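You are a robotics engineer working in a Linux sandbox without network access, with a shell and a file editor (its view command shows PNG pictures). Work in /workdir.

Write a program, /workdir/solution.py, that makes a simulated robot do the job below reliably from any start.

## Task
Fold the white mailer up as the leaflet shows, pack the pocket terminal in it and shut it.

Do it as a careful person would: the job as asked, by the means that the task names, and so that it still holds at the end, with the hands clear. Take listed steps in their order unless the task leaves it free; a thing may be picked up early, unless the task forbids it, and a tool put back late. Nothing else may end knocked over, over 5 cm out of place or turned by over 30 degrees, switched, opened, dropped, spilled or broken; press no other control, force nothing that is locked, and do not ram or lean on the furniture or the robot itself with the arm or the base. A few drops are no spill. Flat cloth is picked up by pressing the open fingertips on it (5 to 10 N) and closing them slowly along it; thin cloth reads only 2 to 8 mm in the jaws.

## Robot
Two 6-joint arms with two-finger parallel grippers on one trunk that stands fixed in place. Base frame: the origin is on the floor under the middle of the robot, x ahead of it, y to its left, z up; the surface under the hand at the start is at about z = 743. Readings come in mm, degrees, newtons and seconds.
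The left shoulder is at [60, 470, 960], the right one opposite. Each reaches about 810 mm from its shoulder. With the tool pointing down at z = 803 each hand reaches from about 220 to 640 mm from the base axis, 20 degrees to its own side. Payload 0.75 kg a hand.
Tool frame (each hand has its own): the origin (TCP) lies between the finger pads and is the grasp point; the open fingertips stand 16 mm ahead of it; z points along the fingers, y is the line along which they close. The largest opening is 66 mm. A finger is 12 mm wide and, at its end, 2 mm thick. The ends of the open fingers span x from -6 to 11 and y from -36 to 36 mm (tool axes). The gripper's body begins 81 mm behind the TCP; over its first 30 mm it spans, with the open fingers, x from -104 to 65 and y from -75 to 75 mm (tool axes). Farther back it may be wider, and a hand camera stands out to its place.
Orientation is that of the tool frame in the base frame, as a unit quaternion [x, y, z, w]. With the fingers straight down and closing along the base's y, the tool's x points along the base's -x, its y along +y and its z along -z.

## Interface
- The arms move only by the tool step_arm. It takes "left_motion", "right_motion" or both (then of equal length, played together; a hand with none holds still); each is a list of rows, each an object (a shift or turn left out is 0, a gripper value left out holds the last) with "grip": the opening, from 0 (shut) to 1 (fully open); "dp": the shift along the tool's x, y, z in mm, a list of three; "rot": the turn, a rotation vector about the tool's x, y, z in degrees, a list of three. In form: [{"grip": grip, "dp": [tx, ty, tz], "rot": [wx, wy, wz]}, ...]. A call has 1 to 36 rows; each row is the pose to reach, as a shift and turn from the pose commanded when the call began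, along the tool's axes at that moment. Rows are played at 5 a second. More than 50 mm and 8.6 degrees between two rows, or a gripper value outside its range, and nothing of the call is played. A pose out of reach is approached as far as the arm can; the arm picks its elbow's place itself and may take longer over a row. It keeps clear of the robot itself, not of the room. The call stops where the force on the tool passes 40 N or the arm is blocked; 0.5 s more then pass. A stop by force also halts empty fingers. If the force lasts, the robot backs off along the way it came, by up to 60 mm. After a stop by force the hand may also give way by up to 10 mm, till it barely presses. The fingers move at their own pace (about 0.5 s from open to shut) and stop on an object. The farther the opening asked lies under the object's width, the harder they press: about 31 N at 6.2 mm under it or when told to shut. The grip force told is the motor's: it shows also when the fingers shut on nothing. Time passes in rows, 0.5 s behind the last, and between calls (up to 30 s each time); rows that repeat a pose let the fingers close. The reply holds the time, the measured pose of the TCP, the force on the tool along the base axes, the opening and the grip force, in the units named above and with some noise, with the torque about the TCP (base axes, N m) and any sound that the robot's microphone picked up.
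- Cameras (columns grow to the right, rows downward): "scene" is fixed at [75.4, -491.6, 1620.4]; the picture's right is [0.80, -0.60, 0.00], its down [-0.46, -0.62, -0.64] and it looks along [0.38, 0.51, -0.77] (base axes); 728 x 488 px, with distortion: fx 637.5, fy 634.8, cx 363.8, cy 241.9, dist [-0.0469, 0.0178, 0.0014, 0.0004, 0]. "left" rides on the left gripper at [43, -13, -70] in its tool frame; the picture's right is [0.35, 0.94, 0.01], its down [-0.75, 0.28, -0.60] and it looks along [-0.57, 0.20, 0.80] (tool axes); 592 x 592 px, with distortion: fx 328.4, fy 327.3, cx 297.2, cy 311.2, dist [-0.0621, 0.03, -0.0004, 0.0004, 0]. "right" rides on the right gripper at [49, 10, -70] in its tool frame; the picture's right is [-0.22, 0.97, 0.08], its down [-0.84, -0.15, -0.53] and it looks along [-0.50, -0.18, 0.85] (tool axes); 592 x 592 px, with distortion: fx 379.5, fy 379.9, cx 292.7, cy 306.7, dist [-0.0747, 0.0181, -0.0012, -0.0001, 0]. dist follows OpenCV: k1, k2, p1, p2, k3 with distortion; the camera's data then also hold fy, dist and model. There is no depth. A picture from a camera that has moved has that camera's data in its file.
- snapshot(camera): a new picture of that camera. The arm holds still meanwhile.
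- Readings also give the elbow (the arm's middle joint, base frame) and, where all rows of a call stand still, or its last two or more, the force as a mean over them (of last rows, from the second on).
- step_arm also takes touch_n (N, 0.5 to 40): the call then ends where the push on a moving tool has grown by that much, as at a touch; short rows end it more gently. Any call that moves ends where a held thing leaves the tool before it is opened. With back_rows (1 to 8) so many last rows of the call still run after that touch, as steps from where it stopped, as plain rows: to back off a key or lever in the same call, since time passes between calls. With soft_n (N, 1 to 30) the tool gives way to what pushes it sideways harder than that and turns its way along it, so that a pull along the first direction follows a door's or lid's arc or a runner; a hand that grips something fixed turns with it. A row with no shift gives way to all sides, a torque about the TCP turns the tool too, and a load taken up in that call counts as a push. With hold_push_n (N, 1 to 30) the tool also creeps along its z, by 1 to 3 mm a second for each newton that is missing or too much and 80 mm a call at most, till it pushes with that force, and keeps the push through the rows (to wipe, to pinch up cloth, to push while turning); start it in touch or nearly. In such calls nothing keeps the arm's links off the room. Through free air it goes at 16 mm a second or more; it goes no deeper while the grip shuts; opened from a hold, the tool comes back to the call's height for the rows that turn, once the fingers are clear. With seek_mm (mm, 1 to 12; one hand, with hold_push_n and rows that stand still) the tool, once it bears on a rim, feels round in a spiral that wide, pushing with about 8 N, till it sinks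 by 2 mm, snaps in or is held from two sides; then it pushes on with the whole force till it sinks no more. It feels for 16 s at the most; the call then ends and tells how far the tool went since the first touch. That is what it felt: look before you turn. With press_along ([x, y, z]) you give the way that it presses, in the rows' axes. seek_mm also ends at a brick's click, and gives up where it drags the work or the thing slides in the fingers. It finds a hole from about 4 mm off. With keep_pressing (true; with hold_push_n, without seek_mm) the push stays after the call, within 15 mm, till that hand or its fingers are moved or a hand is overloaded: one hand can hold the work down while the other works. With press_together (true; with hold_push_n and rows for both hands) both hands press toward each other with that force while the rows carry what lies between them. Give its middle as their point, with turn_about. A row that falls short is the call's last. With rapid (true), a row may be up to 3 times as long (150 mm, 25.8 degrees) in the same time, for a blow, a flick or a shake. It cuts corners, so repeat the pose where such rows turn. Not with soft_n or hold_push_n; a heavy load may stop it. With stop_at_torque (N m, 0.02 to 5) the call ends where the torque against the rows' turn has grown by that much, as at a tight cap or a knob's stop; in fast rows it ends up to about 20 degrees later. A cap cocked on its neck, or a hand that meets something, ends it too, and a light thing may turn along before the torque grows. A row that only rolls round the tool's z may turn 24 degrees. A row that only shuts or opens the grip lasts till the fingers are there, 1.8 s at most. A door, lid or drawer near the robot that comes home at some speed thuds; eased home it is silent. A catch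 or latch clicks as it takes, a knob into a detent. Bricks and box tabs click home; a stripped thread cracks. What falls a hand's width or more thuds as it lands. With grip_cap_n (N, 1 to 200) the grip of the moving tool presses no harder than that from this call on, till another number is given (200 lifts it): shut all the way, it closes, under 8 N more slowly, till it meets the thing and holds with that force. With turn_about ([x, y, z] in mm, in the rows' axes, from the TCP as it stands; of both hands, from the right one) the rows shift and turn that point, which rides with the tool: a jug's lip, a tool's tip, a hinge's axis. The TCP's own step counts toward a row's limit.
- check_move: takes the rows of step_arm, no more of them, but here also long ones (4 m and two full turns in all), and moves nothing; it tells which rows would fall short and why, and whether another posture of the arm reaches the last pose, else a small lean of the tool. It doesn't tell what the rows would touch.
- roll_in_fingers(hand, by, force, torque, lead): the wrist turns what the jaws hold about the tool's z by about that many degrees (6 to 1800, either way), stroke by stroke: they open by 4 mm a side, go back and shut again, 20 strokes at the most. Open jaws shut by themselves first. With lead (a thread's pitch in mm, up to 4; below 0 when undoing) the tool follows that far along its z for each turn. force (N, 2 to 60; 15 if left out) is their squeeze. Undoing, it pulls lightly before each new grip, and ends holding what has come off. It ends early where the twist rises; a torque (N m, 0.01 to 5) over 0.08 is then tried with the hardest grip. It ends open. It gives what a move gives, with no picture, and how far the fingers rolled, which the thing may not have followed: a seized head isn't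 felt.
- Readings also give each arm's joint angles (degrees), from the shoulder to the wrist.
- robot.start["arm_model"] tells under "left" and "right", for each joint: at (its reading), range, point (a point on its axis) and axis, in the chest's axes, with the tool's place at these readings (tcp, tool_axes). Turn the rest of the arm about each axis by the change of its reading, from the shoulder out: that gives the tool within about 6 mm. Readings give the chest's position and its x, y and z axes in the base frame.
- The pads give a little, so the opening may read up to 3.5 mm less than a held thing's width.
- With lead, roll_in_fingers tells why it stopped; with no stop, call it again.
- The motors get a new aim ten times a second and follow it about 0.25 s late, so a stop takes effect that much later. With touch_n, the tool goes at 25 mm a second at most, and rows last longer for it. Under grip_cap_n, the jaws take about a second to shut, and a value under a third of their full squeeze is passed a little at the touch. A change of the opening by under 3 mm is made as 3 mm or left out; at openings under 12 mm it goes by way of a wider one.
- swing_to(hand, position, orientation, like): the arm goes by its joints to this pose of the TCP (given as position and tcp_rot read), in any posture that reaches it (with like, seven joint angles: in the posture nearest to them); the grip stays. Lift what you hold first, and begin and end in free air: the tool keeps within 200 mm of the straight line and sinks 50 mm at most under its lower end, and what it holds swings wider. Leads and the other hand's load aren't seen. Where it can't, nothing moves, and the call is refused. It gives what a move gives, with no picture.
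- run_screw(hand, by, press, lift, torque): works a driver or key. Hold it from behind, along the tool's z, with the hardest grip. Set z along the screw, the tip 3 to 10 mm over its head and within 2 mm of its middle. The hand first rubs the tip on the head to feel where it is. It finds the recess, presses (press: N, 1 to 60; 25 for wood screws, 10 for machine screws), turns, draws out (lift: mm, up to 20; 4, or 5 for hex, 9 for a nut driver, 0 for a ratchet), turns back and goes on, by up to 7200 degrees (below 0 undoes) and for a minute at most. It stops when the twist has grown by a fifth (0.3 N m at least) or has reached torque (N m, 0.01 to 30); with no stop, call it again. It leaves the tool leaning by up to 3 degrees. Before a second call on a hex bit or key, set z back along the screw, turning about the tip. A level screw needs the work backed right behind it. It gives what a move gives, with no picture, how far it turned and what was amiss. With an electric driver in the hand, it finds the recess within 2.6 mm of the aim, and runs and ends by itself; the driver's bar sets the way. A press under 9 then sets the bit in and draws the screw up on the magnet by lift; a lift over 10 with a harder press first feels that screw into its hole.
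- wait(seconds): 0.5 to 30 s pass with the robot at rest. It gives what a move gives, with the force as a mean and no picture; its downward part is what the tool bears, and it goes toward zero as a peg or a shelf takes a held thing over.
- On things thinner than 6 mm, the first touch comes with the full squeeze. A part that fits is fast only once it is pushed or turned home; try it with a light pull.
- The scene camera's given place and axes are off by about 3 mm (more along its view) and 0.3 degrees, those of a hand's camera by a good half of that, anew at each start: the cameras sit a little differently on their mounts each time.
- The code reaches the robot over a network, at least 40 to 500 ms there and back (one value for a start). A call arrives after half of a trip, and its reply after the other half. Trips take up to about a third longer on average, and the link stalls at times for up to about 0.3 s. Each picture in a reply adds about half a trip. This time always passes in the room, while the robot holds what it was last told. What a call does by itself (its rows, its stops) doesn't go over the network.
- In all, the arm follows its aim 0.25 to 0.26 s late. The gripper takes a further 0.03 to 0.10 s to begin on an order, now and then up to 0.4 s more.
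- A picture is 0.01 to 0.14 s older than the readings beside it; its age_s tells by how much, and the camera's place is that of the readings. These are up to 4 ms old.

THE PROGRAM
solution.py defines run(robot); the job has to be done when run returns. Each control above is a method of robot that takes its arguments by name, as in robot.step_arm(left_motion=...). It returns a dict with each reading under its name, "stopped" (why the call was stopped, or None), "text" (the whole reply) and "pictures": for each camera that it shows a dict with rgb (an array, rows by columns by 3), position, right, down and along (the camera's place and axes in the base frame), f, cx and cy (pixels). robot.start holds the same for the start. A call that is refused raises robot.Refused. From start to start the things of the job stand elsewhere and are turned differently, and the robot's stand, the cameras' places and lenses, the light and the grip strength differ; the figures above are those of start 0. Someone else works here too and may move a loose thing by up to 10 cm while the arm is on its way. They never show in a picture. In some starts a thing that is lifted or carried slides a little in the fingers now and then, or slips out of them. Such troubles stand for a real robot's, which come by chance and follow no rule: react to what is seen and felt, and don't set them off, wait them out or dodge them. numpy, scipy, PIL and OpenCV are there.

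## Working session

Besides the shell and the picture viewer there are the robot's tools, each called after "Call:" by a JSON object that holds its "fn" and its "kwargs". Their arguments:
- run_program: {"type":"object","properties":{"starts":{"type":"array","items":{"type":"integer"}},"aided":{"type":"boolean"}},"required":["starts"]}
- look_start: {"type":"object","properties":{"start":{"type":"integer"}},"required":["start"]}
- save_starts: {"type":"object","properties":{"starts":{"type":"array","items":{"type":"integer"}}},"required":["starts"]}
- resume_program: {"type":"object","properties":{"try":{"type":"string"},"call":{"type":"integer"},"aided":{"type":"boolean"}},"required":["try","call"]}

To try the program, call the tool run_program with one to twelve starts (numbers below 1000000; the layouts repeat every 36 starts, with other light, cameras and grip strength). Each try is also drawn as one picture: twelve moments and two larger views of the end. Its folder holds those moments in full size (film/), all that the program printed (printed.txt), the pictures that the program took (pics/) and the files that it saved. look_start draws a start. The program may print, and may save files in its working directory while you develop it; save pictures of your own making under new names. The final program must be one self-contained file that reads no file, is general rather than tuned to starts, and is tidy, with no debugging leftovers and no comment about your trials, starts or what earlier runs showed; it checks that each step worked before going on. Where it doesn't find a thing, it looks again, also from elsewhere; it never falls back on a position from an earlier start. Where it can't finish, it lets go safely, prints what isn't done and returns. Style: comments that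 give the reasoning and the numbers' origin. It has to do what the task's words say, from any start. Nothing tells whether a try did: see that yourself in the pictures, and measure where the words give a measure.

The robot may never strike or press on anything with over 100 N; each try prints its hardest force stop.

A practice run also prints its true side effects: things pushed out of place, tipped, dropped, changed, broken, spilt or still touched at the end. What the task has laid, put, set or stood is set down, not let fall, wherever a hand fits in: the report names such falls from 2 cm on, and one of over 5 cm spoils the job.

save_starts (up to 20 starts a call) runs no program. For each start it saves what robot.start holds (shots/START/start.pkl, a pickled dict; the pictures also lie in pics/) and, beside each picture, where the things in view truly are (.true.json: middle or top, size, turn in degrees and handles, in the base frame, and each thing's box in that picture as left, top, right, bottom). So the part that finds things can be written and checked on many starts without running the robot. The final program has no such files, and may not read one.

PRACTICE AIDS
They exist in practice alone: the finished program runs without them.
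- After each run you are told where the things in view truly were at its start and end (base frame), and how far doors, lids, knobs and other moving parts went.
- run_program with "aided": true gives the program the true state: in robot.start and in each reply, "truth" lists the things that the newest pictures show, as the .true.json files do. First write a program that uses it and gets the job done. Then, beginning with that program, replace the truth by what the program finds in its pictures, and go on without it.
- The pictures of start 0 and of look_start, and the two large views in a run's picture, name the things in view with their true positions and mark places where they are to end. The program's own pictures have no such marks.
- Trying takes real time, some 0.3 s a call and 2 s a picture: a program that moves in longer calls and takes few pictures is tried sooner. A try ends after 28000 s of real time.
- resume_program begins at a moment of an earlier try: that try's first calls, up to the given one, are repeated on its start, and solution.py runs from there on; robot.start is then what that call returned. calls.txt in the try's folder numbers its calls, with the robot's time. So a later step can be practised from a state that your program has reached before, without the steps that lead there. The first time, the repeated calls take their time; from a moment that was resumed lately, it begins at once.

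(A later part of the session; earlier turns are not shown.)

```bash
cd /workdir && cat src/b_mailer.py src/c_vision.py src/e_job.py
```

```text
# -------------------------------------------------------------------------------- the mailer

CARD = 1.6  # the board's thickness

# A panel of the blank: its parent, and its convex outline, of which the first edge is the crease.
Panel = namedtuple('Panel', 'parent outline')


def cut_blank():
    """The blank's panels, parents first; the sizes are measured on pictures of it."""
    def across(*half):
        return np.array([(-half[0][0], half[0][1]), *half, *[(-x, y) for x, y in half[:0:-1]]])

    panels = {'floor': Panel(None, across((95.8, -56), (95.8, 56))),
              ('wall', FRONT): Panel('floor', across((93.4, -56), (93.4, -107.5))),
              ('wall', BACK): Panel('floor', across((93.4, 56), (93.4, 108.1))),
              'lid': Panel(('wall', BACK), across((87.6, 108.1), (87.6, 217.7))),
              'flap': Panel('lid', across((83.5, 217.7), (83.5, 243), (81.8, 251.4), (77, 258.5),
                                          (70, 263.3), (61.5, 265)))}
    ear = [(93.4, 106.5), (93.4, 58), (142, 58), (145.4, 62), (145.4, 91), (122, 104.5)]
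    for side in SIDES:
        for name, parent, outline in (
                ('outer', 'floor', [(95.8, 57), (95.8, -57), (147.8, -57), (147.8, 57)]),
                ('top', ('outer', side), [(147.8, 54), (147.8, -54), (152.6, -54), (152.6, 54)]),
                ('inner', ('top', side), [(152.6, 54), (152.6, -54), (203.5, -51), (203.5, 51)]),
                ('wing', 'lid', [(87.6, 213.4), (87.6, 110.5), (100, 113.5), (112, 124),
                                 (123, 139), (132, 156), (132, 197.3)])):
            panels[name, side] = Panel(parent, np.array(outline) * [side, 1])
        for end in (FRONT, BACK):
            panels['ear', side, end] = Panel(('wall', end), np.array(ear) * [side, end])
    return panels


PANELS = cut_blank()
NAMES = list(PANELS)


def borders(outline):
    """For each edge (a, b, c) such that a x + b y + c is the distance outside of it."""
    along = np.roll(outline, -1, 0) - outline
    normal = along[:, ::-1] * [1, -1] / np.linalg.norm(along, axis=1)[:, None]
    normal *= np.sign(normal[0] @ (outline[0] - outline.mean(0)))
    return np.c_[normal, -(normal * outline).sum(1)]


BORDERS = [borders(panel.outline) for panel in PANELS.values()]


def outside(index, points):
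    """How far points of the flat blank lie outside of one panel; below 0 is inside."""
    return (points[..., :2] @ BORDERS[index][:, :2].T + BORDERS[index][:, 2]).max(-1)


def off_blank(points):
    return np.min([outside(index, points) for index in range(len(NAMES))], axis=0)


def grid(xs, ys, z=0.):
    x, y = np.meshgrid(xs, ys)
    return np.stack([x, y, np.full(x.shape, float(z))], -1)


def sample_edges(spacing=5):
    """Points on all cut edges and creases: place, outward normal, panel, and if it is a crease."""
    rows = []
    for index, panel in enumerate(PANELS.values()):
        children = [k for k, other in enumerate(PANELS.values()) if other.parent == NAMES[index]]
        for edge, (a, b) in enumerate(zip(panel.outline, np.roll(panel.outline, -1, 0))):
            count = max(1, round(np.linalg.norm(b - a) / spacing))
            for point in a + np.outer((np.arange(count) + .5) / count, b - a):
                thumb_notch = abs(point[0]) < 11 and point[1] < -100
                tab = abs(point[0]) > 203 and abs(abs(point[1]) - 30) < 11
                if not (thumb_notch or tab or any(outside(k, point) < .1 for k in children)):
                    rows.append([*point, CARD / 2, *BORDERS[index][edge, :2], 0, index, edge == 0])
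    rows = np.array(rows)
    return rows[:, :3], rows[:, 3:6], rows[:, 6].astype(int), rows[:, 7] > 0


def sample_faces(spacing=14):
    """Points spread over the panels, and the panel of each."""
    points = grid(np.arange(-196, 197, spacing), np.arange(-100, 262, spacing), CARD).reshape(-1, 3)
    depth = np.array([outside(index, points) for index in range(len(NAMES))])
    inside = depth.min(0) < -2
    return points[inside], depth.argmin(0)[inside]


EDGE, EDGE_NORMAL, EDGE_PANEL, EDGE_IS_CREASE = sample_edges()
FACE, FACE_PANEL = sample_faces()
RIM = off_blank(EDGE + 5 * EDGE_NORMAL) > 3  # the flat blank's edges that have table beside them


class Mailer:
    """Where the mailer lies, and how far each crease is folded."""

    def __init__(self, place, table):
        self.place = vec(*place)  # x, y and yaw in the base frame
        self.table = table
        self.fold = dict.fromkeys(NAMES[1:], 0.)

    @property
    def frame(self):
        return planar(*self.place, self.table)

    def panel_frames(self, fold=None):
        """For each panel, the map from the flat blank to its folded place in the mailer's frame."""
        fold, frames = {**self.fold, **(fold or {})}, {'floor': np.eye(4)}
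        for index, name in enumerate(NAMES[1:], 1):
            a, b, _ = BORDERS[index][0]
            turn, pivot = rot(-b * fold[name], a * fold[name]), vec(*PANELS[name].outline[0], CARD / 2)
            frames[name] = frames[PANELS[name].parent] @ pose(turn, pivot - turn @ pivot)
        return np.array(list(frames.values()))

    def point(self, name, flat, fold=None):
        """Where a point of the flat blank is, once its panel is folded."""
        return apply(self.panel_frames(fold)[NAMES.index(name)], flat)


def folded(frames, points, panels):
    return np.einsum('nij,nj->ni', frames[panels, :3, :3], points) + frames[panels, :3, 3]


def placed(places, points, z=0.):
    """The mailer's points in the base frame, for each of many places (x, y, yaw) at once."""
    x, y, yaw = np.atleast_2d(places).T[..., None]
    return np.stack(np.broadcast_arrays(x + cos(yaw) * points[..., 0] - sin(yaw) * points[..., 1],
                                        y + sin(yaw) * points[..., 0] + cos(yaw) * points[..., 1],
                                        z + points[..., 2]), -1)


def unhidden(frames, points, eye):
    """Which points no panel hides from the eye; all is in the mailer's frame."""
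    seen = np.ones(len(points), bool)
    for index, frame in enumerate(frames):
        back = inverse(frame)
        near, far = apply(back, eye) - [0, 0, CARD / 2], apply(back, points) - [0, 0, CARD / 2]
        behind = far[:, 2] * np.sign(near[2]) < -1
        crossing = near + (far[behind] - near) * (near[2] / (near[2] - far[behind, 2]))[:, None]
        seen[behind] &= outside(index, crossing) > 0
    return seen


# ------------------------------------------------------------------------------------ vision

class View:
    """One picture with its camera, and its pixels sorted into card, table and dark things."""

    def __init__(self, picture, arm=None):
        self.lens, self.arm = picture, arm
        axes = np.array([picture['right'], picture['down'], picture['along']], float).T
        self.told = pose(Rotation.from_matrix(axes).as_matrix(), picture['position'])
        if arm:
            self.q = arm.q
            self.mount = inverse(arm.tool(arm.q)) @ self.told
        # White things are always in view, and they are the reddest: they set exposure and cast.
        rgb = cv2.GaussianBlur(np.asarray(picture['rgb'], np.float32), (0, 0), .8)
        red = rgb[..., 0]
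        self.rgb = rgb / np.median(rgb[red >= np.percentile(red, 90)], axis=0)
        self.red = self.rgb[..., 0]
        # The table is green to blue, the robot nearly black.
        self.table = self.rgb[..., 1:].max(-1) * .85 - self.red > .07
        self.card = (self.red > .45) & ~self.table
        dark = (~self.card & ~self.table).astype(np.uint8)
        self.dark = cv2.dilate(cv2.erode(dark, disc(3)), disc(7)) > 0
        self.evidence = self.card.astype(np.float32) - self.table

    def camera(self, error=None):
        """The camera's true pose, given the errors of its arm's readings."""
        if not self.arm:
            return self.told
        error = self.arm.error if error is None else error
        return self.arm.true_tool(self.q, error) @ self.mount @ nudge(error[12:])

    def pixels(self, points, camera=None):
        """Columns and rows of points; those beside or behind the lens get a pixel far outside."""
        local = apply(inverse(self.camera() if camera is None else camera), points)
        depth = np.maximum(local[..., 2], 1)
        x, y = local[..., 0] / depth, local[..., 1] / depth
        k1, k2, p1, p2, k3 = self.lens['dist']
        r = x * x + y * y
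        radial = 1 + r * (k1 + r * (k2 + r * k3))
        column = self.lens['f'] * (x * radial + 2 * p1 * x * y + p2 * (r + 2 * x * x))
        row = self.lens['fy'] * (y * radial + p1 * (r + 2 * y * y) + 2 * p2 * x * y)
        pixels = np.stack([column + self.lens['cx'], row + self.lens['cy']], -1)
        return np.where(((r < 2.5) & (depth > 1))[..., None], pixels, -999.)

    def from_above(self, image, points):
        """An image of this view, resampled on a grid of points; it is 0 where it has none."""
        return cv2.remap(image.astype(np.float32), self.pixels(points).astype(np.float32), None,
                         cv2.INTER_LINEAR)


def disc(radius):
    return cv2.getStructuringElement(cv2.MORPH_ELLIPSE, (2 * radius + 1, 2 * radius + 1))


def lookup(image, pixels, beyond=0):
    column, row = np.rint(pixels[..., 0]).astype(int), np.rint(pixels[..., 1]).astype(int)
    inside = (column >= 0) & (row >= 0) & (column < image.shape[1]) & (row < image.shape[0])
    return np.where(inside, image[row * inside, column * inside], beyond)


def best_match(points, scores, yaws):
    """The best of the maps scores(yaw), which lie centred on a grid: score and x, y, yaw."""
    best = (-np.inf, 0, 0, 0)
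    for yaw in yaws:
        scored = scores(yaw)
        _, score, _, (column, row) = cv2.minMaxLoc(scored)
        border = (len(points) - len(scored)) // 2
        best = max(best, (score, *points[row + border, column + border, :2], yaw))
    return best[0], vec(*best[1:])


def slide(image, template):
    return cv2.matchTemplate(image, template.astype(np.float32), cv2.TM_CCORR)


def spot_blank(view, table):
    """The share of the flat blank that fits in one view, and roughly where that is."""
    around = grid(np.arange(-300, 301, 6), np.arange(-300, 301, 6))
    points = grid(np.arange(-150, 1000, 6), np.arange(-700, 850, 6), table)
    image = view.from_above(view.evidence, points)

    def scores(yaw):  # card inside the outline, and table in a band around it
        distance = off_blank(around @ rot(z=yaw))
        inside, band = distance < 0, (distance > 0) & (distance < 25)
        return slide(image, (inside / inside.sum() - band / band.sum()) / 2)
    return best_match(points, scores, range(-180, 180, 5))


# A camera's pose in the flat blank's frame, with the matrix that turns an error of that pose into
# standard deviations; `rest` numbers the place where the blank lay.
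Sighting = namedtuple('Sighting', 'view camera whitener rest')


def sight_blank(view, camera, rest):
    """Fit a camera's pose to the flat blank's rim, beginning at a guess; None if it won't fit."""
    rim, outward = EDGE[RIM] + [0, 0, CARD / 2], EDGE_NORMAL[RIM]
    for reach in (40, 24, 12, 6, 3, 3):  # pixels searched to either side of the expected edge
        pixels = view.pixels(rim, camera)
        along = view.pixels(rim + np.cross(outward, (0, 0, 1)), camera) - pixels
        normal = along[:, ::-1] * [1, -1] / (np.linalg.norm(along, axis=1)[:, None] + 1e-9)
        offsets = np.arange(-reach - 1, reach + 1.1, .5)
        line = pixels[:, None] + normal[:, None] * offsets[:, None]
        red = map_coordinates(view.red, [line[..., 1], line[..., 0]], order=1, cval=np.nan)
        fall = np.nan_to_num(red[:, :-2] - red[:, 2:])
        fall *= lookup(view.table, line[:, 1:-1] + 5 * normal[:, None])
        peak = np.clip(fall.argmax(1), 1, fall.shape[1] - 2)
        before, at, after = (fall[np.arange(len(peak)), peak + k] for k in (-1, 0, 1))
        between = np.clip((before - after) / (before - 2 * at + after - 1e-9) / 2, -1, 1)
        edge = pixels + normal * (offsets[peak + 1] + between / 2)[:, None]
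        found = (at > .06) & ~lookup(view.dark, edge, True)
        if found.sum() < 50:
            return None

        def misses(six):
            miss = view.pixels(rim[found], camera @ nudge(six)) - edge[found]
            return np.r_[(miss * normal[found]).sum(1), six * .002 * reach]
        fit = least_squares(misses, np.zeros(6), loss='cauchy', f_scale=reach / 6)
        camera = camera @ nudge(fit.x)
    if (abs(fit.fun) < 1).sum() < .6 * (~lookup(view.dark, pixels, True)).sum():
        return None
    # Half a pixel for the edges, plus the play of the joints that no calibration takes out.
    spread = np.linalg.inv(fit.jac.T @ fit.jac) * .5 ** 2 + np.diag([.1 ** 2] * 3 + [.4 ** 2] * 3)
    return Sighting(view, camera, np.linalg.inv(np.linalg.cholesky(spread)), rest)


def calibrate(arms, sightings, table):
    """Fit the arms' errors to all sightings; gives the blank's last place and the table's height.

    The readings are off by several degrees, which is 10 to 20 mm at the fingertips. The blank is
    a large flat target of known shape, so a few views in different postures bring that to 1 mm.
    """
    places = {}
    for sighting in sightings:
        frame = sighting.view.camera() @ inverse(sighting.camera)
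        places[sighting.rest] = (frame[0, 3], frame[1, 3], atan2(frame[1, 0], frame[0, 0]))

    def misses(values):
        errors = dict(zip(arms, values[:36].reshape(2, 18)))
        blanks = {rest: planar(*place, values[36])
                  for rest, place in zip(places, values[37:].reshape(-1, 3))}
        return np.concatenate(
            [error / Arm.ERROR_SIZE for error in errors.values()]
            + [s.whitener @ difference(blanks[s.rest] @ s.camera, s.view.camera(errors[s.view.arm]))
               for s in sightings])

    guess = np.concatenate([arm.error for arm in arms] + [[table]] + list(places.values()))
    values = least_squares(misses, guess, x_scale='jac', ftol=1e-3).x
    for arm, error in zip(arms, values[:36].reshape(2, 18)):
        arm.error = error
    return values[-3:], values[36]


TERMINAL = vec(140, 58, 27)  # length, width, height


def terminal_face(points):
    """The terminal's face as brightness: white with a dark screen and five rows of three keys."""
    def block(x, y, half_x, half_y):
        return np.clip(.5 - np.maximum(abs(x) - half_x, abs(y) - half_y) / 2, 0, 1)
    x, y = points[..., 0], points[..., 1]
    row, column = np.clip(np.rint((x + 34.7) / 12.15), -2, 2), np.clip(np.rint(y / 15.5), -1, 1)
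    return (.4 + .6 * block(x, y, *TERMINAL[:2] / 2) - .85 * block(x - 27, y, 27, 23.5)
            - .7 * block(x + 34.7 - 12.15 * row, y - 15.5 * column, 4.3, 6.5))


def spot_terminal(view, table):
    """How well the terminal's face correlates with a view (1 at best), and its x, y and yaw."""
    def search(xs, ys, yaws):
        span = np.arange(-78, 78.1, xs[1] - xs[0])
        points, around = grid(xs, ys, table + TERMINAL[2]), grid(span, span)
        image = view.from_above(view.rgb.min(-1) - .4, points)

        def scores(yaw):  # only the face itself counts, whatever lies beside it
            local = around @ rot(z=yaw)
            inside = (abs(local[..., :2]) < TERMINAL[:2] / 2).all(-1)
            face, mean = terminal_face(local), inside / inside.sum()
            spread = slide(image ** 2, mean) - slide(image, mean) ** 2
            return (slide(image, (face - face[inside].mean()) / face[inside].std() * mean)
                    / np.sqrt(spread + .08 ** 2))  # the floor keeps plain surfaces from matching
        return best_match(points, scores, yaws)

    _, (x, y, yaw) = search(np.arange(100, 850, 3.), np.arange(-650, 550, 3.), range(-180, 180, 6))
    span = np.arange(-84, 84.1, .5)
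    return search(x + span, y + span, yaw + np.arange(-4, 4.1))


# --------------------------------------------------------------------------------------- job

class Job:
    def __init__(self, robot):
        self.rig = Rig(robot)
        self.arms, self.move = self.rig.arms, self.rig.move
        self.mailer = None

    def aim(self, side, at, wrist, camera, opening=OPEN, finger=None, force=(0, 0, 0), rows=1):
        """An aim in the mailer's frame, as written for the right hand; the left one mirrors it.

        `wrist` and `camera` are the directions in which these stand from the fingertips. With
        `finger`, `at` is meant for the pad of the finger that stands in that direction.
        """
        mirror = vec(side, 1, 1)
        z, camera = -unit(wrist) * mirror, vec(*camera) * mirror
        x = unit(camera - (camera @ z) * z)
        y, at = np.cross(z, x), vec(*at) * mirror
        if finger is not None:
            at -= y * np.sign(y @ (finger * mirror)) * opening / 2
        frame = self.mailer.frame
        return Aim(frame @ pose(np.array([x, y, z]).T, at), opening,
                   frame[:3, :3] @ (force * mirror), rows)
```

```bash
cd /workdir && cat dev/h.py; echo ------; cat dev/x.py; echo ------; cat dev/tail.py; echo -----; cat dev/b.py; echo -----; cat dev/dry.py
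```

```text
def setup0(j):
    fl=[0,.04,-.08,-.15,-.27,0]
    j.arms[-1].error=vec(0.75,-0.68,0.49,-2.84,-0.46,1.47,*fl,*[0]*6);j.arms[1].error=vec(-0.77,-0.23,0.48,0.68,0.79,4.24,*fl,*[0]*6)
    j.mailer=Mailer((321.4,-32.9,-92.02),743)
def off(j,s,a,x=0,y=0,z=0,**k): return moved(a,*j.mailer.frame[:3,:3]@vec(x*s,y,z),**k)
def reloc(j,*cams):
    tr(j,*cams,set=True)
    for n,d in(('left outer wall',-90),('back wall',0)):
        if TRUTH.get(n,{}).get('n',-1)>=len(LOG)-len(cams): a=TRUTH[n]['axis'];j.mailer.place[2]=(j.mailer.place[2]+wrap(atan2(a[1],a[0])+d))/2;break
def lift_ear(j,s,end,push=16):
    e=lambda x,z,F=(0,0,0),rows=1:j.aim(s,(x,76*end,z),lean(6),(0,-1,0),finger=(1,0,0),force=F,rows=rows)
    j.rig.swing(s,e(190,120))
    j.move(s,e(152,15),e(152,0,(0,0,-4),3),e(145.4,0,(-push,0,-4),3),e(145.4,0,(-push,0,4),5),
      *[e(93.4+52*cos(a),52*sin(a),(-push*.8*cos(a),0,-push*.4*sin(a))) for a in(35,65)],e(140,70,rows=2),e(190,100))
def wallF(th,r,rest=0): return 3.5*max(0,min(.425*th+7.2,th-rest))/r

def hold(j,s,x,y,N,op=30,ln=20):
    h=j.aim(s,(x,y,3),lean(ln),(1,0,0),op,force=(0,0,-N),rows=3)
    j.rig.swing(s,off(j,s,h,max(0,150-x),0,100));j.move(s,moved(h,z=60),moved(h,z=12),moved(h,rows=2),h)
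def unhold(j,s):
    a=j.arms[s].aim;j.move(s,moved(a,z=10,rows=2),moved(a,z=65),off(j,s,a,150,0,100))
def spat(j,s,end,th,x,al,be,op=66,r=38,dz=0,rest=0,rows=2,mu=.5):
    R=vec(0,end*cos(th),sin(th));N=vec(0,-end*sin(th),cos(th));X=vec(1,0,0);f=wallF(th,r,rest)*(op>0)
    return j.aim(s,vec(x,56*end,1+dz)+r*R,cos(al)*(cos(be)*X+sin(be)*R)+sin(al)*N,(sin(be)*X-cos(be)*R)*end,op,finger=-N,force=f*(N-mu*X)+vec(0,0,-4)*(op==0),rows=rows)
def raise_wall(j,s,end,to=None):
    S=lambda *a,**k:spat(j,s,end,*a,**k)
    P=((15,85,34,4),(30,82,28,10),(45,80,18,18),(60,80,0,29)) if end==BACK else((15,85,38,3),(30,80,35,10),(45,78,28,20),(60,78,17,32),(76,78,0,45))
    j.rig.swing(s,S(0,190,40,0,r=24,dz=70),*[S(*a) for a in P],S(116,*P[-1][1:],0))
    j.move(s,S(0,158,40,0,r=24,dz=15),S(0,156,40,0,r=24,dz=4,rows=3),S(0,125,40,0,r=28,dz=3,rows=3));sh(j,s)
    j.move(s,S(1,108,40,0,r=32),S(3,92,38,0,r=35),*[S(*a) for a in P]);sh(j,s);tr(j,s)
    th,x,_,be=P[-1]
    j.move(s,*[S(th,x,0,be,op,rows=1) for op in(55,44,33,22,12)],S(th,x,0,be,0,rows=3));sh(j,s);tr(j,s)
    unhold(j,-s);tr(j,s)
    j.move(s,S(116,x,0,be,0,rows=10));sh(j,s);tr(j,s)
    j.move(s,S(max(th,66),x,0,be,0,rows=6))
    if to is not None:
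        j.move(s,moved(j.arms[s].aim,z=5));j.mailer.place=vec(*to);a=S(66,x,0,be,0);j.move(s,moved(a,z=5,rows=6),moved(a,rows=2));sh(j,s);tr(j,s)
    th=max(th,64)
    a=moved(S(th,x,0,be,0),opening=50);j.move(s,a._replace(rows=3),off(j,s,a,85,0,20),off(j,s,a,130,0,80))
def overfold(j,s,end,target,rest):
    A=j.aim
    def at(th,gap=0,x=70,rows=2,f=None):
        r=np.interp(th,(50,75,100,130,160),(52,47,45,44,42))-4*(end==FRONT)
        ln=np.interp(th,(56,90,125,162),(62,60,50,40));az=np.interp(th,(56,90,162),(35,42,50));w=lean(ln,az);c=rot(*(w*-30))@lean(ln+90,az)
        if end==FRONT: ln=np.interp(th,(56,90,162),(55,50,30));az=5;w=lean(ln,az);c=lean(ln+90,az);x=84
        f=wallF(th,r,rest)*(gap==0) if f is None else f;d=3+gap
        return A(s,(x,end*(56+r*cos(th)+d*sin(th)),r*sin(th)-d*cos(th)),w,c,0,rows=rows,force=(0,-end*f*sin(th),f*cos(th)))
    P=[off(j,s,at(rest,16),120,0,60),off(j,s,at(rest,16),80,0,0),at(rest,16)]
    j.rig.swing(s,*P,at(90),at(target));j.move(s,*P[1:])
    j.move(s,*[at(th) for th in np.linspace(rest,target,7)[1:]]);j.rig.call('wait',seconds=9);sh(j,s);tr(j,'scene')
    j.move(s,at(115),at(90,8),at(75,16),off(j,s,at(75,16),90,0,20),off(j,s,at(75,16),150,0,80))
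def ear(j,s,end,top=150):
    ln,az,ca=(55,-25,90) if end==BACK else(52,15,-120);w=lean(ln,az);c=rot(*(w*ca))@lean(ln+90,az);r=36
    at=lambda p,z=30,rows=2:j.aim(s,(93.4+r*cos(p)+4*sin(p),end*(59-r*sin(p)+4*cos(p)),z),w,c,0,rows=rows)
    P=[off(j,s,at(-25),100,0,70),off(j,s,at(-25),45,0,5),at(-25),*[at(p) for p in np.linspace(0,top,8)]]
    j.rig.swing(s,*P);j.move(s,*P[1:]);j.rig.call('wait',seconds=8);sh(j,s);tr(j,'scene',s)
    j.move(s,at(120),at(90),at(65),off(j,s,at(65),50,0,10),off(j,s,at(65),110,0,70))
def gf(j,s,th,op,r=26,x=42,rows=1,ln=35):
    R=vec(0,-cos(th),sin(th));return j.aim(s,vec(x,-56,1)+r*R,cos(ln)*R+vec(sin(ln),0,0),(-1,0,0),op,rows=rows)
def grip_front(j,s):
    th=j.mailer.fold['wall',FRONT];P=[off(j,s,gf(j,s,88,36,70),100,0,50),gf(j,s,88,36,70),gf(j,s,(th+90)/2,36,rows=3)]
    j.rig.swing(s,*P);j.move(s,*P[1:],gf(j,s,90,22),gf(j,s,90,12),gf(j,s,90,0,rows=3));sh(j,s)
def ungrip(j,s):
    j.move(s,gf(j,s,90,12),gf(j,s,90,20),gf(j,s,88,36,rows=2),gf(j,s,88,36,70),off(j,s,gf(j,s,88,66,70),130,0,70))
def side_up(j,s):
    h=j.arms[-s].aim;M=j.mailer.frame@shift(-95.8*s,0,0)
    f=lambda x,z,ln,rows=2:j.aim(s,(x,-8,z),lean(ln),(0,-1,0),0,rows=rows)
    P=[f(260,110,50),f(235,20,50),f(184,20,50,3),f(168,48,50),f(140,70,50),f(110,82,50),f(85,85,50),f(145,72,50,8),f(220,110,50)]
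    j.rig.swing(s,*P);j.move(s,P[1])
    j.move(-s,h._replace(pose=M@pose(rot(y=-10*s))@inverse(M)@h.pose,rows=4));sh(j,-s)
    j.move(s,*P[2:4]);j.move(-s,h._replace(rows=4));tr(j,'scene')
    j.move(s,*P[4:7]);tr(j,'scene');j.move(s,*P[7:]);tr(j,'scene')
def right_back(j,s):
    f=lambda x,y,z,rows=1:j.aim(s,(x,y,z),lean(55),(-1,0,0),66,finger=(0,1,0),rows=rows)
    P=[f(190,105,150),f(150,105,125),f(80,105,105,2),f(80,48,105,6),f(80,72,105,10),f(80,90,105),f(190,90,150)]
    j.rig.swing(s,*P);j.move(s,*P[1:4]);tr(j,'scene');j.move(s,*P[4:]);tr(j,'scene')
def side_wall(j,s,y=-8):
    f=lambda x,z,ln,op,rows=1,F=(0,0,0):j.aim(s,(x,y,z),lean(ln)+[0,-.1,0],(0,1,0),op,finger=(-1,0,0),rows=rows,force=F)
    def arc(p):
        x,z,ln=91-38*cos(p),53.5-38*sin(p),np.interp(p,(-10,20,45,75),(22,20,12,2))
        return f(x,z,ln,(96-x+np.interp(p,(-50,-25,-5),(14,10,0)))/cos(ln),F=(0,0,-3*(p>-20)))
    P=[f(215,120,8,24),f(210,45,8,24,2),f(185,45,8,24,2),f(155,68,10,24,2),f(110,86,15,24,3),f(85,90,22,24,2),*[arc(p) for p in range(-50,76,10)]]
    j.rig.swing(s,*P)
    j.move(s,*P[1:]);sh(j,s)
    k=lambda ln,op=0,rows=5:f(93.4-17.5*sin(ln)-op/2,16,ln,op,rows)
    for a in (k(3),k(12),k(-16),k(12),k(-20)):
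        j.move(s,a);h=j.rig.heard;sh(j,s);tr(j,s)
        if 'click' in h: break
    j.move(s,k(0),k(0,30,3),f(60,100,0,66),f(170,130,10,66));tr(j,'scene',s)
def lidaim(j,s,L,x,v,n,op,finger,ln=55,rows=1,F=0):
    V=vec(0,-sin(L),cos(L));N=vec(0,-cos(L),-sin(L))
    return j.aim(s,vec(x,56,53)+v*V+n*N,cos(ln)*V+vec(sin(ln),0,0),(-1,0,0),op,finger=None if not finger else N*finger,rows=rows,force=F*N)
def lid_back(j,s,to=-65):
    f=lambda L,x=75,v=60,n=1,rows=1,F=0:lidaim(j,s,L,x,v,n,50,1,60,rows,F)
    def g(L,rows,F):
        V=vec(0,-sin(L),cos(L));N=vec(0,-cos(L),-sin(L));return j.aim(s,vec(60,56,53)+60*V+3*N,lean(45,-25),(-1,0,0),0,rows=rows,force=-F*N)
    P=[off(j,s,g(25,1,0),100,0,50),g(25,1,0),g(0,2,1),g(to/3,2,2),g(to*2/3,2,2),g(to,2,2),g(to*.4,10,0),g(10,1,0),off(j,s,g(10,1,0),110,0,60)]
    j.rig.swing(s,*P);j.move(s,*P[1:6]);sh(j,s);tr(j,'scene');j.move(s,*P[6:]);tr(j,'scene')
def pack(j):
    s=1;T=j.mailer.table
    G=lambda p,z,op,rows=1,c=0:Aim(pose(rot(z=p[2]+c)@rot(180),(*p[:2],T+z)),op,np.zeros(3),rows)
    p=vec(590,-297,183);b=j.mailer.place
    for a,c in((0,0),(180,0),(0,180),(180,180)):
        P=lambda:[G(p,100,66,1,a),G(p,40,66,2,a),G(p,16,66,4,a),G(p,16,0,4,a),G(p,85,0,4,a),G(b+[-45,-230,0],85,0,1,c),G(b+[-45,0,0],85,0,1,c),G(b,75,0,3,c),G(b,35,0,4,c),G(b,16,0,5,c),G(b,18,63,3,c),G(b,40,63,4,c),G(b,75,66,1,c),G(b+[-45,0,0],120,66,1,c),G(b+[-45,-230,0],150,66,1,c)]
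        if j.arms[s].posture(P()) is not None: break
    j.rig.swing(s,*P())
    if LOG or _ROBOT[0]:
        sc,p=spot_terminal(j.rig.picture(s),T);print(sc,p)
    P=P()
    j.move(s,*P[1:4]);sh(j,s);j.move(s,*P[4:8]);sh(j,s);tr(j,s);j.move(s,*P[8:10]);sh(j,s);tr(j,s);j.move(s,*P[10:13]);tr(j,s);print(TRUTH.get('pocket terminal'));j.move(s,*P[13:])
def pinch_lid(j,s,L,L0):
    f=lambda L,x,v,op,rows=1:lidaim(j,s,L,x,v,0,op,0,62,rows)
    P=[f(L,220,130,40),f(L,150,75,40),f(L,68,42,40,3),f(L,68,42,20),f(L,68,42,0,3),f((L+L0)/2,68,42,0,3),f(L0,68,42,0,3)]
    j.rig.swing(s,*P);j.move(s,*P[1:]);sh(j,s);tr(j,'scene')
def unpinch_lid(j,s,L):
    f=lambda L,x,v,op,rows=1:lidaim(j,s,L,x,v,0,op,0,62,rows)
    j.move(s,f(L,68,42,44,3),f(L,160,80,44))
def flap_roll(j,s,L):
    f=lambda v,n,op,rows=1,x=30:lidaim(j,s,L,x,v,n,op,1,30,rows)
    P=[f(210,-16,44,x=90),f(146,-16,44,2),*[f(109.6+36*cos(p),36*sin(p),44) for p in range(0,151,15)],f(76,12,18),f(76,1.6,0,4),f(76,14,18),f(76,30,34,2),f(80,44,48,2),f(85,60,66,2),f(140,60,66,2,60),f(190,60,66,2,150)]
    j.rig.swing(s,*P);j.move(s,*P[1:-6]);sh(j,s);tr(j,'scene');j.move(s,*P[-6:]);tr(j,'scene')
def wing_roll(j,s,L):
    f=lambda x,n,op,rows=1,v=55:lidaim(j,s,L,x,v,n,op,1,60,rows)
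    P=[f(200,-16,44,v=110),f(121,-16,44,2),*[f(87.6+33*cos(p),33*sin(p),44) for p in range(0,151,15)],f(57,12,18),f(57,1.6,0,4)]
    j.rig.swing(s,*P);j.move(s,*P[1:]);sh(j,s);tr(j,'scene')
def wing_leave(j,s,L):
    f=lambda x,n,op,rows=1,v=55:lidaim(j,s,L,x,v,n,op,1,60,rows)
    j.move(s,f(57,14,18),f(57,30,34,2),f(60,42,48,2),f(65,56,66,2),f(120,56,66,3,75),f(220,56,66,1,140));tr(j,'scene')
def shut(j,s):
    p=lambda L,F=1.3,rows=2,n=0,v=88:j.aim(s,vec(35,56,53)+v*vec(0,-sin(L),cos(L))+(3+n)*vec(0,cos(L),sin(L)),lean(40,35),(0,0,1),0,rows=rows,force=-F*vec(0,cos(L),sin(L)))
    g=lambda y,z,rows=2,x=52,F=0:j.aim(-s,(x,y,z),lean(32,-65),(0,-1,0),0,rows=rows,force=(0,F,0))
    P=[off(j,s,p(-20,0),130,0,60),p(-20,0),*[p(L) for L in range(0,61,10)]]
    G=[g(-60,140,x=170),g(-85,80),g(-46,73,4,F=2)]
    j.rig.swing(s,*P);j.move(s,*P[1:]);sh(j,s);tr(j,'scene')
    j.rig.swing(-s,*G);j.move(-s,*G[1:]);sh(j,-s);tr(j,'scene',s)
    j.rig.move_both({s:[p(68,rows=3),p(76,3,rows=3)],-s:[g(-48,66,3,F=2),g(-52,62,3)]});sh(j,s);tr(j,'scene',s)
    j.move(-s,g(-80,75),G[0]._replace(opening=66))
    j.move(s,p(84,3),p(90,4));sh(j,s);tr(j,'scene',-s)
    j.move(s,p(90,15,4));sh(j,s);tr(j,'scene',-s)
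    j.move(s,p(90,0,3),p(90,0,4,20),off(j,s,p(90,0),130,0,100,opening=66));tr(j,'scene',s,-s)
def flap_roll(j,s,L,top=115):
    f=lambda v,n,op,rows=1,x=30,F=0:lidaim(j,s,L,x,v,n,op,1,30,rows)
    a=lambda p,rows=1:f(109.6+36*cos(p),36*sin(p),44,rows)
    P=[f(210,-16,44,x=90),f(146,-16,44,2),*[a(p) for p in np.linspace(0,top,9)],a(90,2),a(70,2),a(45,2),f(190,20,44,2,120)]
    j.rig.swing(s,*P);j.move(s,*P[1:-4]);sh(j,s);tr(j,'scene');j.move(s,*P[-4:]);tr(j,'scene')
def shut(j,s):
    m=j.mailer;L0,F0=m.fold['lid'],m.fold['flap']
    b=lambda y,F=0,rows=2:j.aim(-s,(35,y,44),lean(52,42),(0,0,1),0,rows=rows,force=(0,-F,0))
    def g(L,ph,gap=0,rows=2,r=32):
        D=vec(0,-sin(L+ph),cos(L+ph));N=vec(0,cos(L+ph),sin(L+ph))*1;N=vec(0,cos(L+ph),sin(L+ph));f=3.1*max(0,ph-F0)/r*(gap==0)
        sup=5*abs(N@vec(0,-cos(30),-sin(30)))+1
        return j.aim(s,vec(-30,56,53)+109.6*vec(0,-sin(L),cos(L))+r*D+(gap+sup)*N,lean(32,-65),(0,-1,0),0,rows=rows,force=-f*N),f*-N[1]
    B=[off(j,-s,b(80),170,0,100),off(j,-s,b(80),60,0,10),b(75),b(59,rows=3)]
    j.rig.swing(-s,*B);j.move(-s,*B[1:])
    T=[g(L0+(60-L0)*u,F0+(110-F0)*u) for u in np.linspace(0,1,9)]+[g(65,110),g(71,104)]
    top=lambda z,F=0,rows=2:j.aim(s,(5,-35,z),lean(20,-50),(0,-1,0),0,rows=rows,force=(0,0,-F))
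    G=[off(j,s,g(L0,F0,30)[0],120,0,20),g(L0,F0,25)[0],*[t[0] for t in T],top(55)]
    j.rig.swing(s,*G);j.move(s,G[1])
    for part in (T[:5],T[5:9],T[9:]):
        j.rig.move_both({s:[t[0] for t in part],-s:[b(59,max(0,t[1])) for t in part]});sh(j,s);sh(j,-s);tr(j,'scene',s)
    a=j.arms[s].aim
    j.rig.move_both({s:[off(j,s,a,0,-20,2,rows=5)],-s:[b(66,0,5)]});tr(j,'scene',s)
    j.move(s,off(j,s,a,0,-25,50),top(115),top(56,2,8),top(55,12,3));sh(j,s);tr(j,'scene',s)
    j.move(s,top(56,0,3),top(70,0,5),off(j,s,top(150),150,opening=66));j.move(-s,B[2],B[0]);tr(j,'scene',s,-s)
def lid_down(j,s):
    p=lambda L,F=1.3,rows=1,n=0,v=85:j.aim(s,vec(25,56,53)+v*vec(0,-sin(L),cos(L))+(3+n)*vec(0,cos(L),sin(L)),lean(40,35),(0,0,1),0,rows=rows,force=-F*vec(0,cos(L),sin(L)))
    P=[off(j,s,p(-20,0),150,0,60),p(-20,0),*[p(L) for L in range(-5,86,10)],*[p(L,0) for L in range(75,20,-10)],off(j,s,p(25,0),150,0,60)]
    j.rig.swing(s,*P);j.move(s,*P[1:12]);sh(j,s);tr(j,'scene');j.move(s,*P[12:]);reloc(j,'scene',-s)
def shut(j,s):
    b=lambda y,F=0,rows=2:j.aim(-s,(35,y,44),lean(52,36),(0,0,1),0,rows=rows,force=(0,-F,0))
    g=lambda y,z,op,Fy=0,Fz=0,rows=2:j.aim(s,(5,y,z+1),lean(15),(-1,0,0),op,finger=(0,-1,0),rows=rows,force=(0,Fy,-Fz))
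    B=[off(j,-s,b(80),170,0,100),off(j,-s,b(80),60,0,10),b(75),b(60,rows=3)]
    j.rig.swing(-s,*B);j.move(-s,*B[1:])
    G=[off(j,s,g(-54,170,50),120,0,20),g(-54,160,50),g(-54,120,50),g(-50,94,48,2,2,3),g(-47,82,52,3.5,3),g(-47,75,55,4,3.5),g(-50,68,60,4,4),g(-55,62,66,2,4),g(-59,54,66,0,8),g(-59,54,66,0,20)]
    j.rig.swing(s,*G)
    for part in (G[1:4],G[4:6],G[6:8],G[8:]):
        j.move(s,*part);sh(j,s);tr(j,'scene',s)
    j.move(s,g(-59,55,66,rows=3),g(-59,70,66,rows=4),off(j,s,g(-59,170,66),150));j.move(-s,B[2],B[0]);tr(j,'scene',s,-s);j.rig.call('wait',seconds=30);tr(j,'scene')
------
def main(j):
    s=1
    b=lambda y,F=0,rows=2:j.aim(-s,(35,y,44),lean(52,36),(0,0,1),0,rows=rows,force=(0,-F,0))
    g=lambda y,z,op,Fy=0,Fz=0,rows=2:j.aim(s,(5,y,z+1),lean(15),(-1,0,0),op,finger=(0,-1,0),rows=rows,force=(0,Fy,-Fz))
    j.move(s,g(-66,60,66,0,4),g(-68,54,66,0,6,3));sh(j,s);tr(j,'scene',s)
    j.move(s,g(-68,56,66,rows=3),g(-70,80,66,rows=4));tr(j,'scene',s)
    j.move(s,g(-100,80,66),g(-100,55,66,rows=4),g(-100,54,66,0,12,3));sh(j,s);tr(j,s)
    j.move(s,g(-100,55,66,rows=3),g(-100,70,66,rows=4),off(j,s,g(-59,170,66),150));j.move(-s,b(75),off(j,-s,b(80),170,0,100));tr(j,'scene',s,-s)
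    for k in range(3): j.rig.call('wait',seconds=30);tr(j,'scene')
------

# ================================================================= dev tail
import pickle, io, time, traceback
np.set_printoptions(precision=1, suppress=True, linewidth=200)
class _P(pickle.Pickler):
    def persistent_id(s,o):
        if isinstance(o,type) and globals().get(o.__name__) is o and o.__module__==Job.__module__: return o.__name__
        if isinstance(o,View): return 'None'
        if o is _ROBOT[0] and o is not None: return 'ROBOT'
class _U(pickle.Unpickler):
    def persistent_load(s,k): return None if k=='None' else _ROBOT[0] if k=='ROBOT' else globals()[k]
_ROBOT=[None];LOG=[];J=[None];TRUTH={}
def _dumps(o): f=io.BytesIO();_P(f).dump(o);return f.getvalue()
def _loads(b): return _U(io.BytesIO(b)).load()
_call=Rig.call
def _logged(self,control,**a):
    r=_call(self,control,**a);k=dict(r)
    k['pictures']={c:{**p,'rgb':cv2.imencode('.jpg',np.asarray(p['rgb']),[cv2.IMWRITE_JPEG_QUALITY,96,cv2.IMWRITE_JPEG_SAMPLING_FACTOR,cv2.IMWRITE_JPEG_SAMPLING_FACTOR_444])[1]} for c,p in r.get('pictures',{}).items()}
    if k['pictures']:
        for t in r.get('truth',[]): TRUTH[t['name'].replace('white mailer ','')]=dict(t,n=len(LOG))
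    LOG.append(dict(control=control,r=k,state=_dumps(J[0]),where=[f.name for f in traceback.extract_stack()[-9:-1]]))
    extra=[l for l in r['text'].split('\n') if not l.startswith(('time_s','left_','right_','chest','taken','stops so far','stopped in','left joints','right joints'))]
    if extra: print('  !!',len(LOG),extra)
    return r
Rig.call=_logged
def tname(n):
    S={-1:'left',1:'right'};E={-1:'front',1:'back'}
    if n=='lid': return 'lid'
    if n=='flap': return 'tuck flap'
    return {'wall':lambda:E[n[1]]+' wall','outer':lambda:S[n[1]]+' outer wall','top':lambda:S[n[1]]+' wall top','inner':lambda:S[n[1]]+' inner wall','wing':lambda:S[n[1]]+' lid wing','ear':lambda:S[n[1]]+' '+E[n[2]]+' ear'}[n[0]]()
def abbr(n): return ''.join(w[0] for w in tname(n).split()).upper()
def folds(f): return ' '.join(f'{abbr(n)}={a:.0f}' for n,a in f.items() if abs(a)>1.5)
def true_folds(T=TRUTH): return {n:T[tname(n)]['now'] for n in NAMES[1:] if tname(n) in T}
def true_place(T=TRUTH):
    m=T['white mailer'];return vec(*m['centre'][:2],m['yaw'])
def tr(j,*cams,set=False,tag=''):
    n0=len(LOG)
    for c in cams or ('scene',): j.rig.call('snapshot',camera={-1:'left',1:'right'}.get(c,c))
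    p=true_place();m=TRUTH['white mailer']
    print(len(LOG),' T',tag,apply(inverse(j.mailer.frame),m['centre']),'%.0f'%wrap(p[2]-j.mailer.place[2]),'tilt',m['tilt'],' '.join(f'{abbr(n)}={a:.0f}'+'?'*(TRUTH[tname(n)]['n']<n0) for n,a in true_folds().items() if abs(a)>1.5))
    if set: j.mailer.place=p;j.mailer.fold.update(true_folds())
def sh(j,s,tag=''):
    a=j.arms[s];B=inverse(j.mailer.frame)
    print(len(LOG),tag,a.name[0],'aim',(B@a.aim.pose)[:3,3],'err',(B@a.tip())[:3,3]-(B@a.aim.pose)[:3,3],'F',np.round(B[:3,:3]@a.force),'w',a.width)
def run(robot):
    _ROBOT[0]=robot
    J[0]=j=_loads(STATE) if 'STATE' in globals() else Job(robot)
    for t in robot.start.get('truth',[]): TRUTH[t['name'].replace('white mailer ','')]=dict(t,n=-1)
    for a in j.arms.values(): a.__dict__.setdefault('lag',np.zeros(6))
    try: main(j)
    except Exception: print(traceback.format_exc()[-900:])
    finally: pickle.dump(LOG,open('log.pkl','wb'))
-----
# b.py exp [try-prefix log-number]: build solution.py = src + dev tail + experiment;  b.py final: src only
import sys,glob,pickle
s=''.join(open(f).read() for f in sorted(glob.glob('/workdir/src/*.py')))
if sys.argv[1]!='final': s+=open('/workdir/dev/tail.py').read()+''.join(open(f'/workdir/dev/{e}.py').read() for e in sys.argv[1].split('+'))
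if len(sys.argv)>2:
    d=sorted(glob.glob(f'/workdir/runs/{sys.argv[2]}*'))[0];log=pickle.load(open(d+'/log.pkl','rb'));k=int(sys.argv[3]) or len(log)
    last=int(open(d+'/calls.txt').read().strip().split('\n')[-1].split()[0])
    s+=f'\nSTATE={log[k-1]["state"]!r}\n';print(d,'call',k+last-len(log))
open('/workdir/solution.py','w').write(s);compile(s,'s','exec')
-----
# dry run of the built solution.py: reach, joint limits, clearance of hands to table/platform/each other
import sys;sys.path.insert(0,'/workdir/dev')
import g,numpy as np,traceback
N={'__name__':'sol'};exec(open('/workdir/solution.py').read(),N)
j=N['_loads'](N['STATE']) if 'STATE' in N else N['Job'](g.R0);g.j=j
for k in('tr','sh','reloc'): N[k]=lambda*a,**k:None
W={}
def note(k,d,lim):
    w=[f.name for f in traceback.extract_stack() if f.filename=='<string>' and f.name not in('move','move_both','swing','turn_joints','main','park')];k=(w[0] if w else '',*k)
    if d<lim: W[k]=min(W.get(k,99),round(d))
def check(P):
    Wd={s:g.world(s,a._replace(opening=round(a.opening/6)*6))[0] for s,a in P.items()}
    for s in P:
        for k,v in Wd[s].items():
            if k[0] not in 'tf' or k=='fore': note((s,k,'table'),v[:,2].min()-j.mailer.table,8);note((s,k,'plat'),g.hd(v,g.bx((-200,175),(-605,605),(813,833))),12)
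    for k,v in Wd[-1].items():
        for n,w in Wd[1].items(): note((k,n),g.hd(v,w),20)
R=N['Rig'];mb=R.move_both
def move_both(self,aims,**o):
    rt={s:[a.aim]+[r for r,_ in a.route(a.aim,a.planned,aims.get(s,()))] for s,a in self.arms.items()}
    for i in range(max(map(len,rt.values()))): check({s:r[min(i,len(r)-1)] for s,r in rt.items()})
    mb(self,aims,**o)
def call(self,c,**a):
    for arm in self.arms.values(): arm.q=arm.planned;arm.width=arm.aim.opening
    return dict(stopped=None,text='')
R.move_both=move_both;R.call=call
try: N['main'](j);print('dry ok',W)
except Exception: print(traceback.format_exc()[-500:],W)
```

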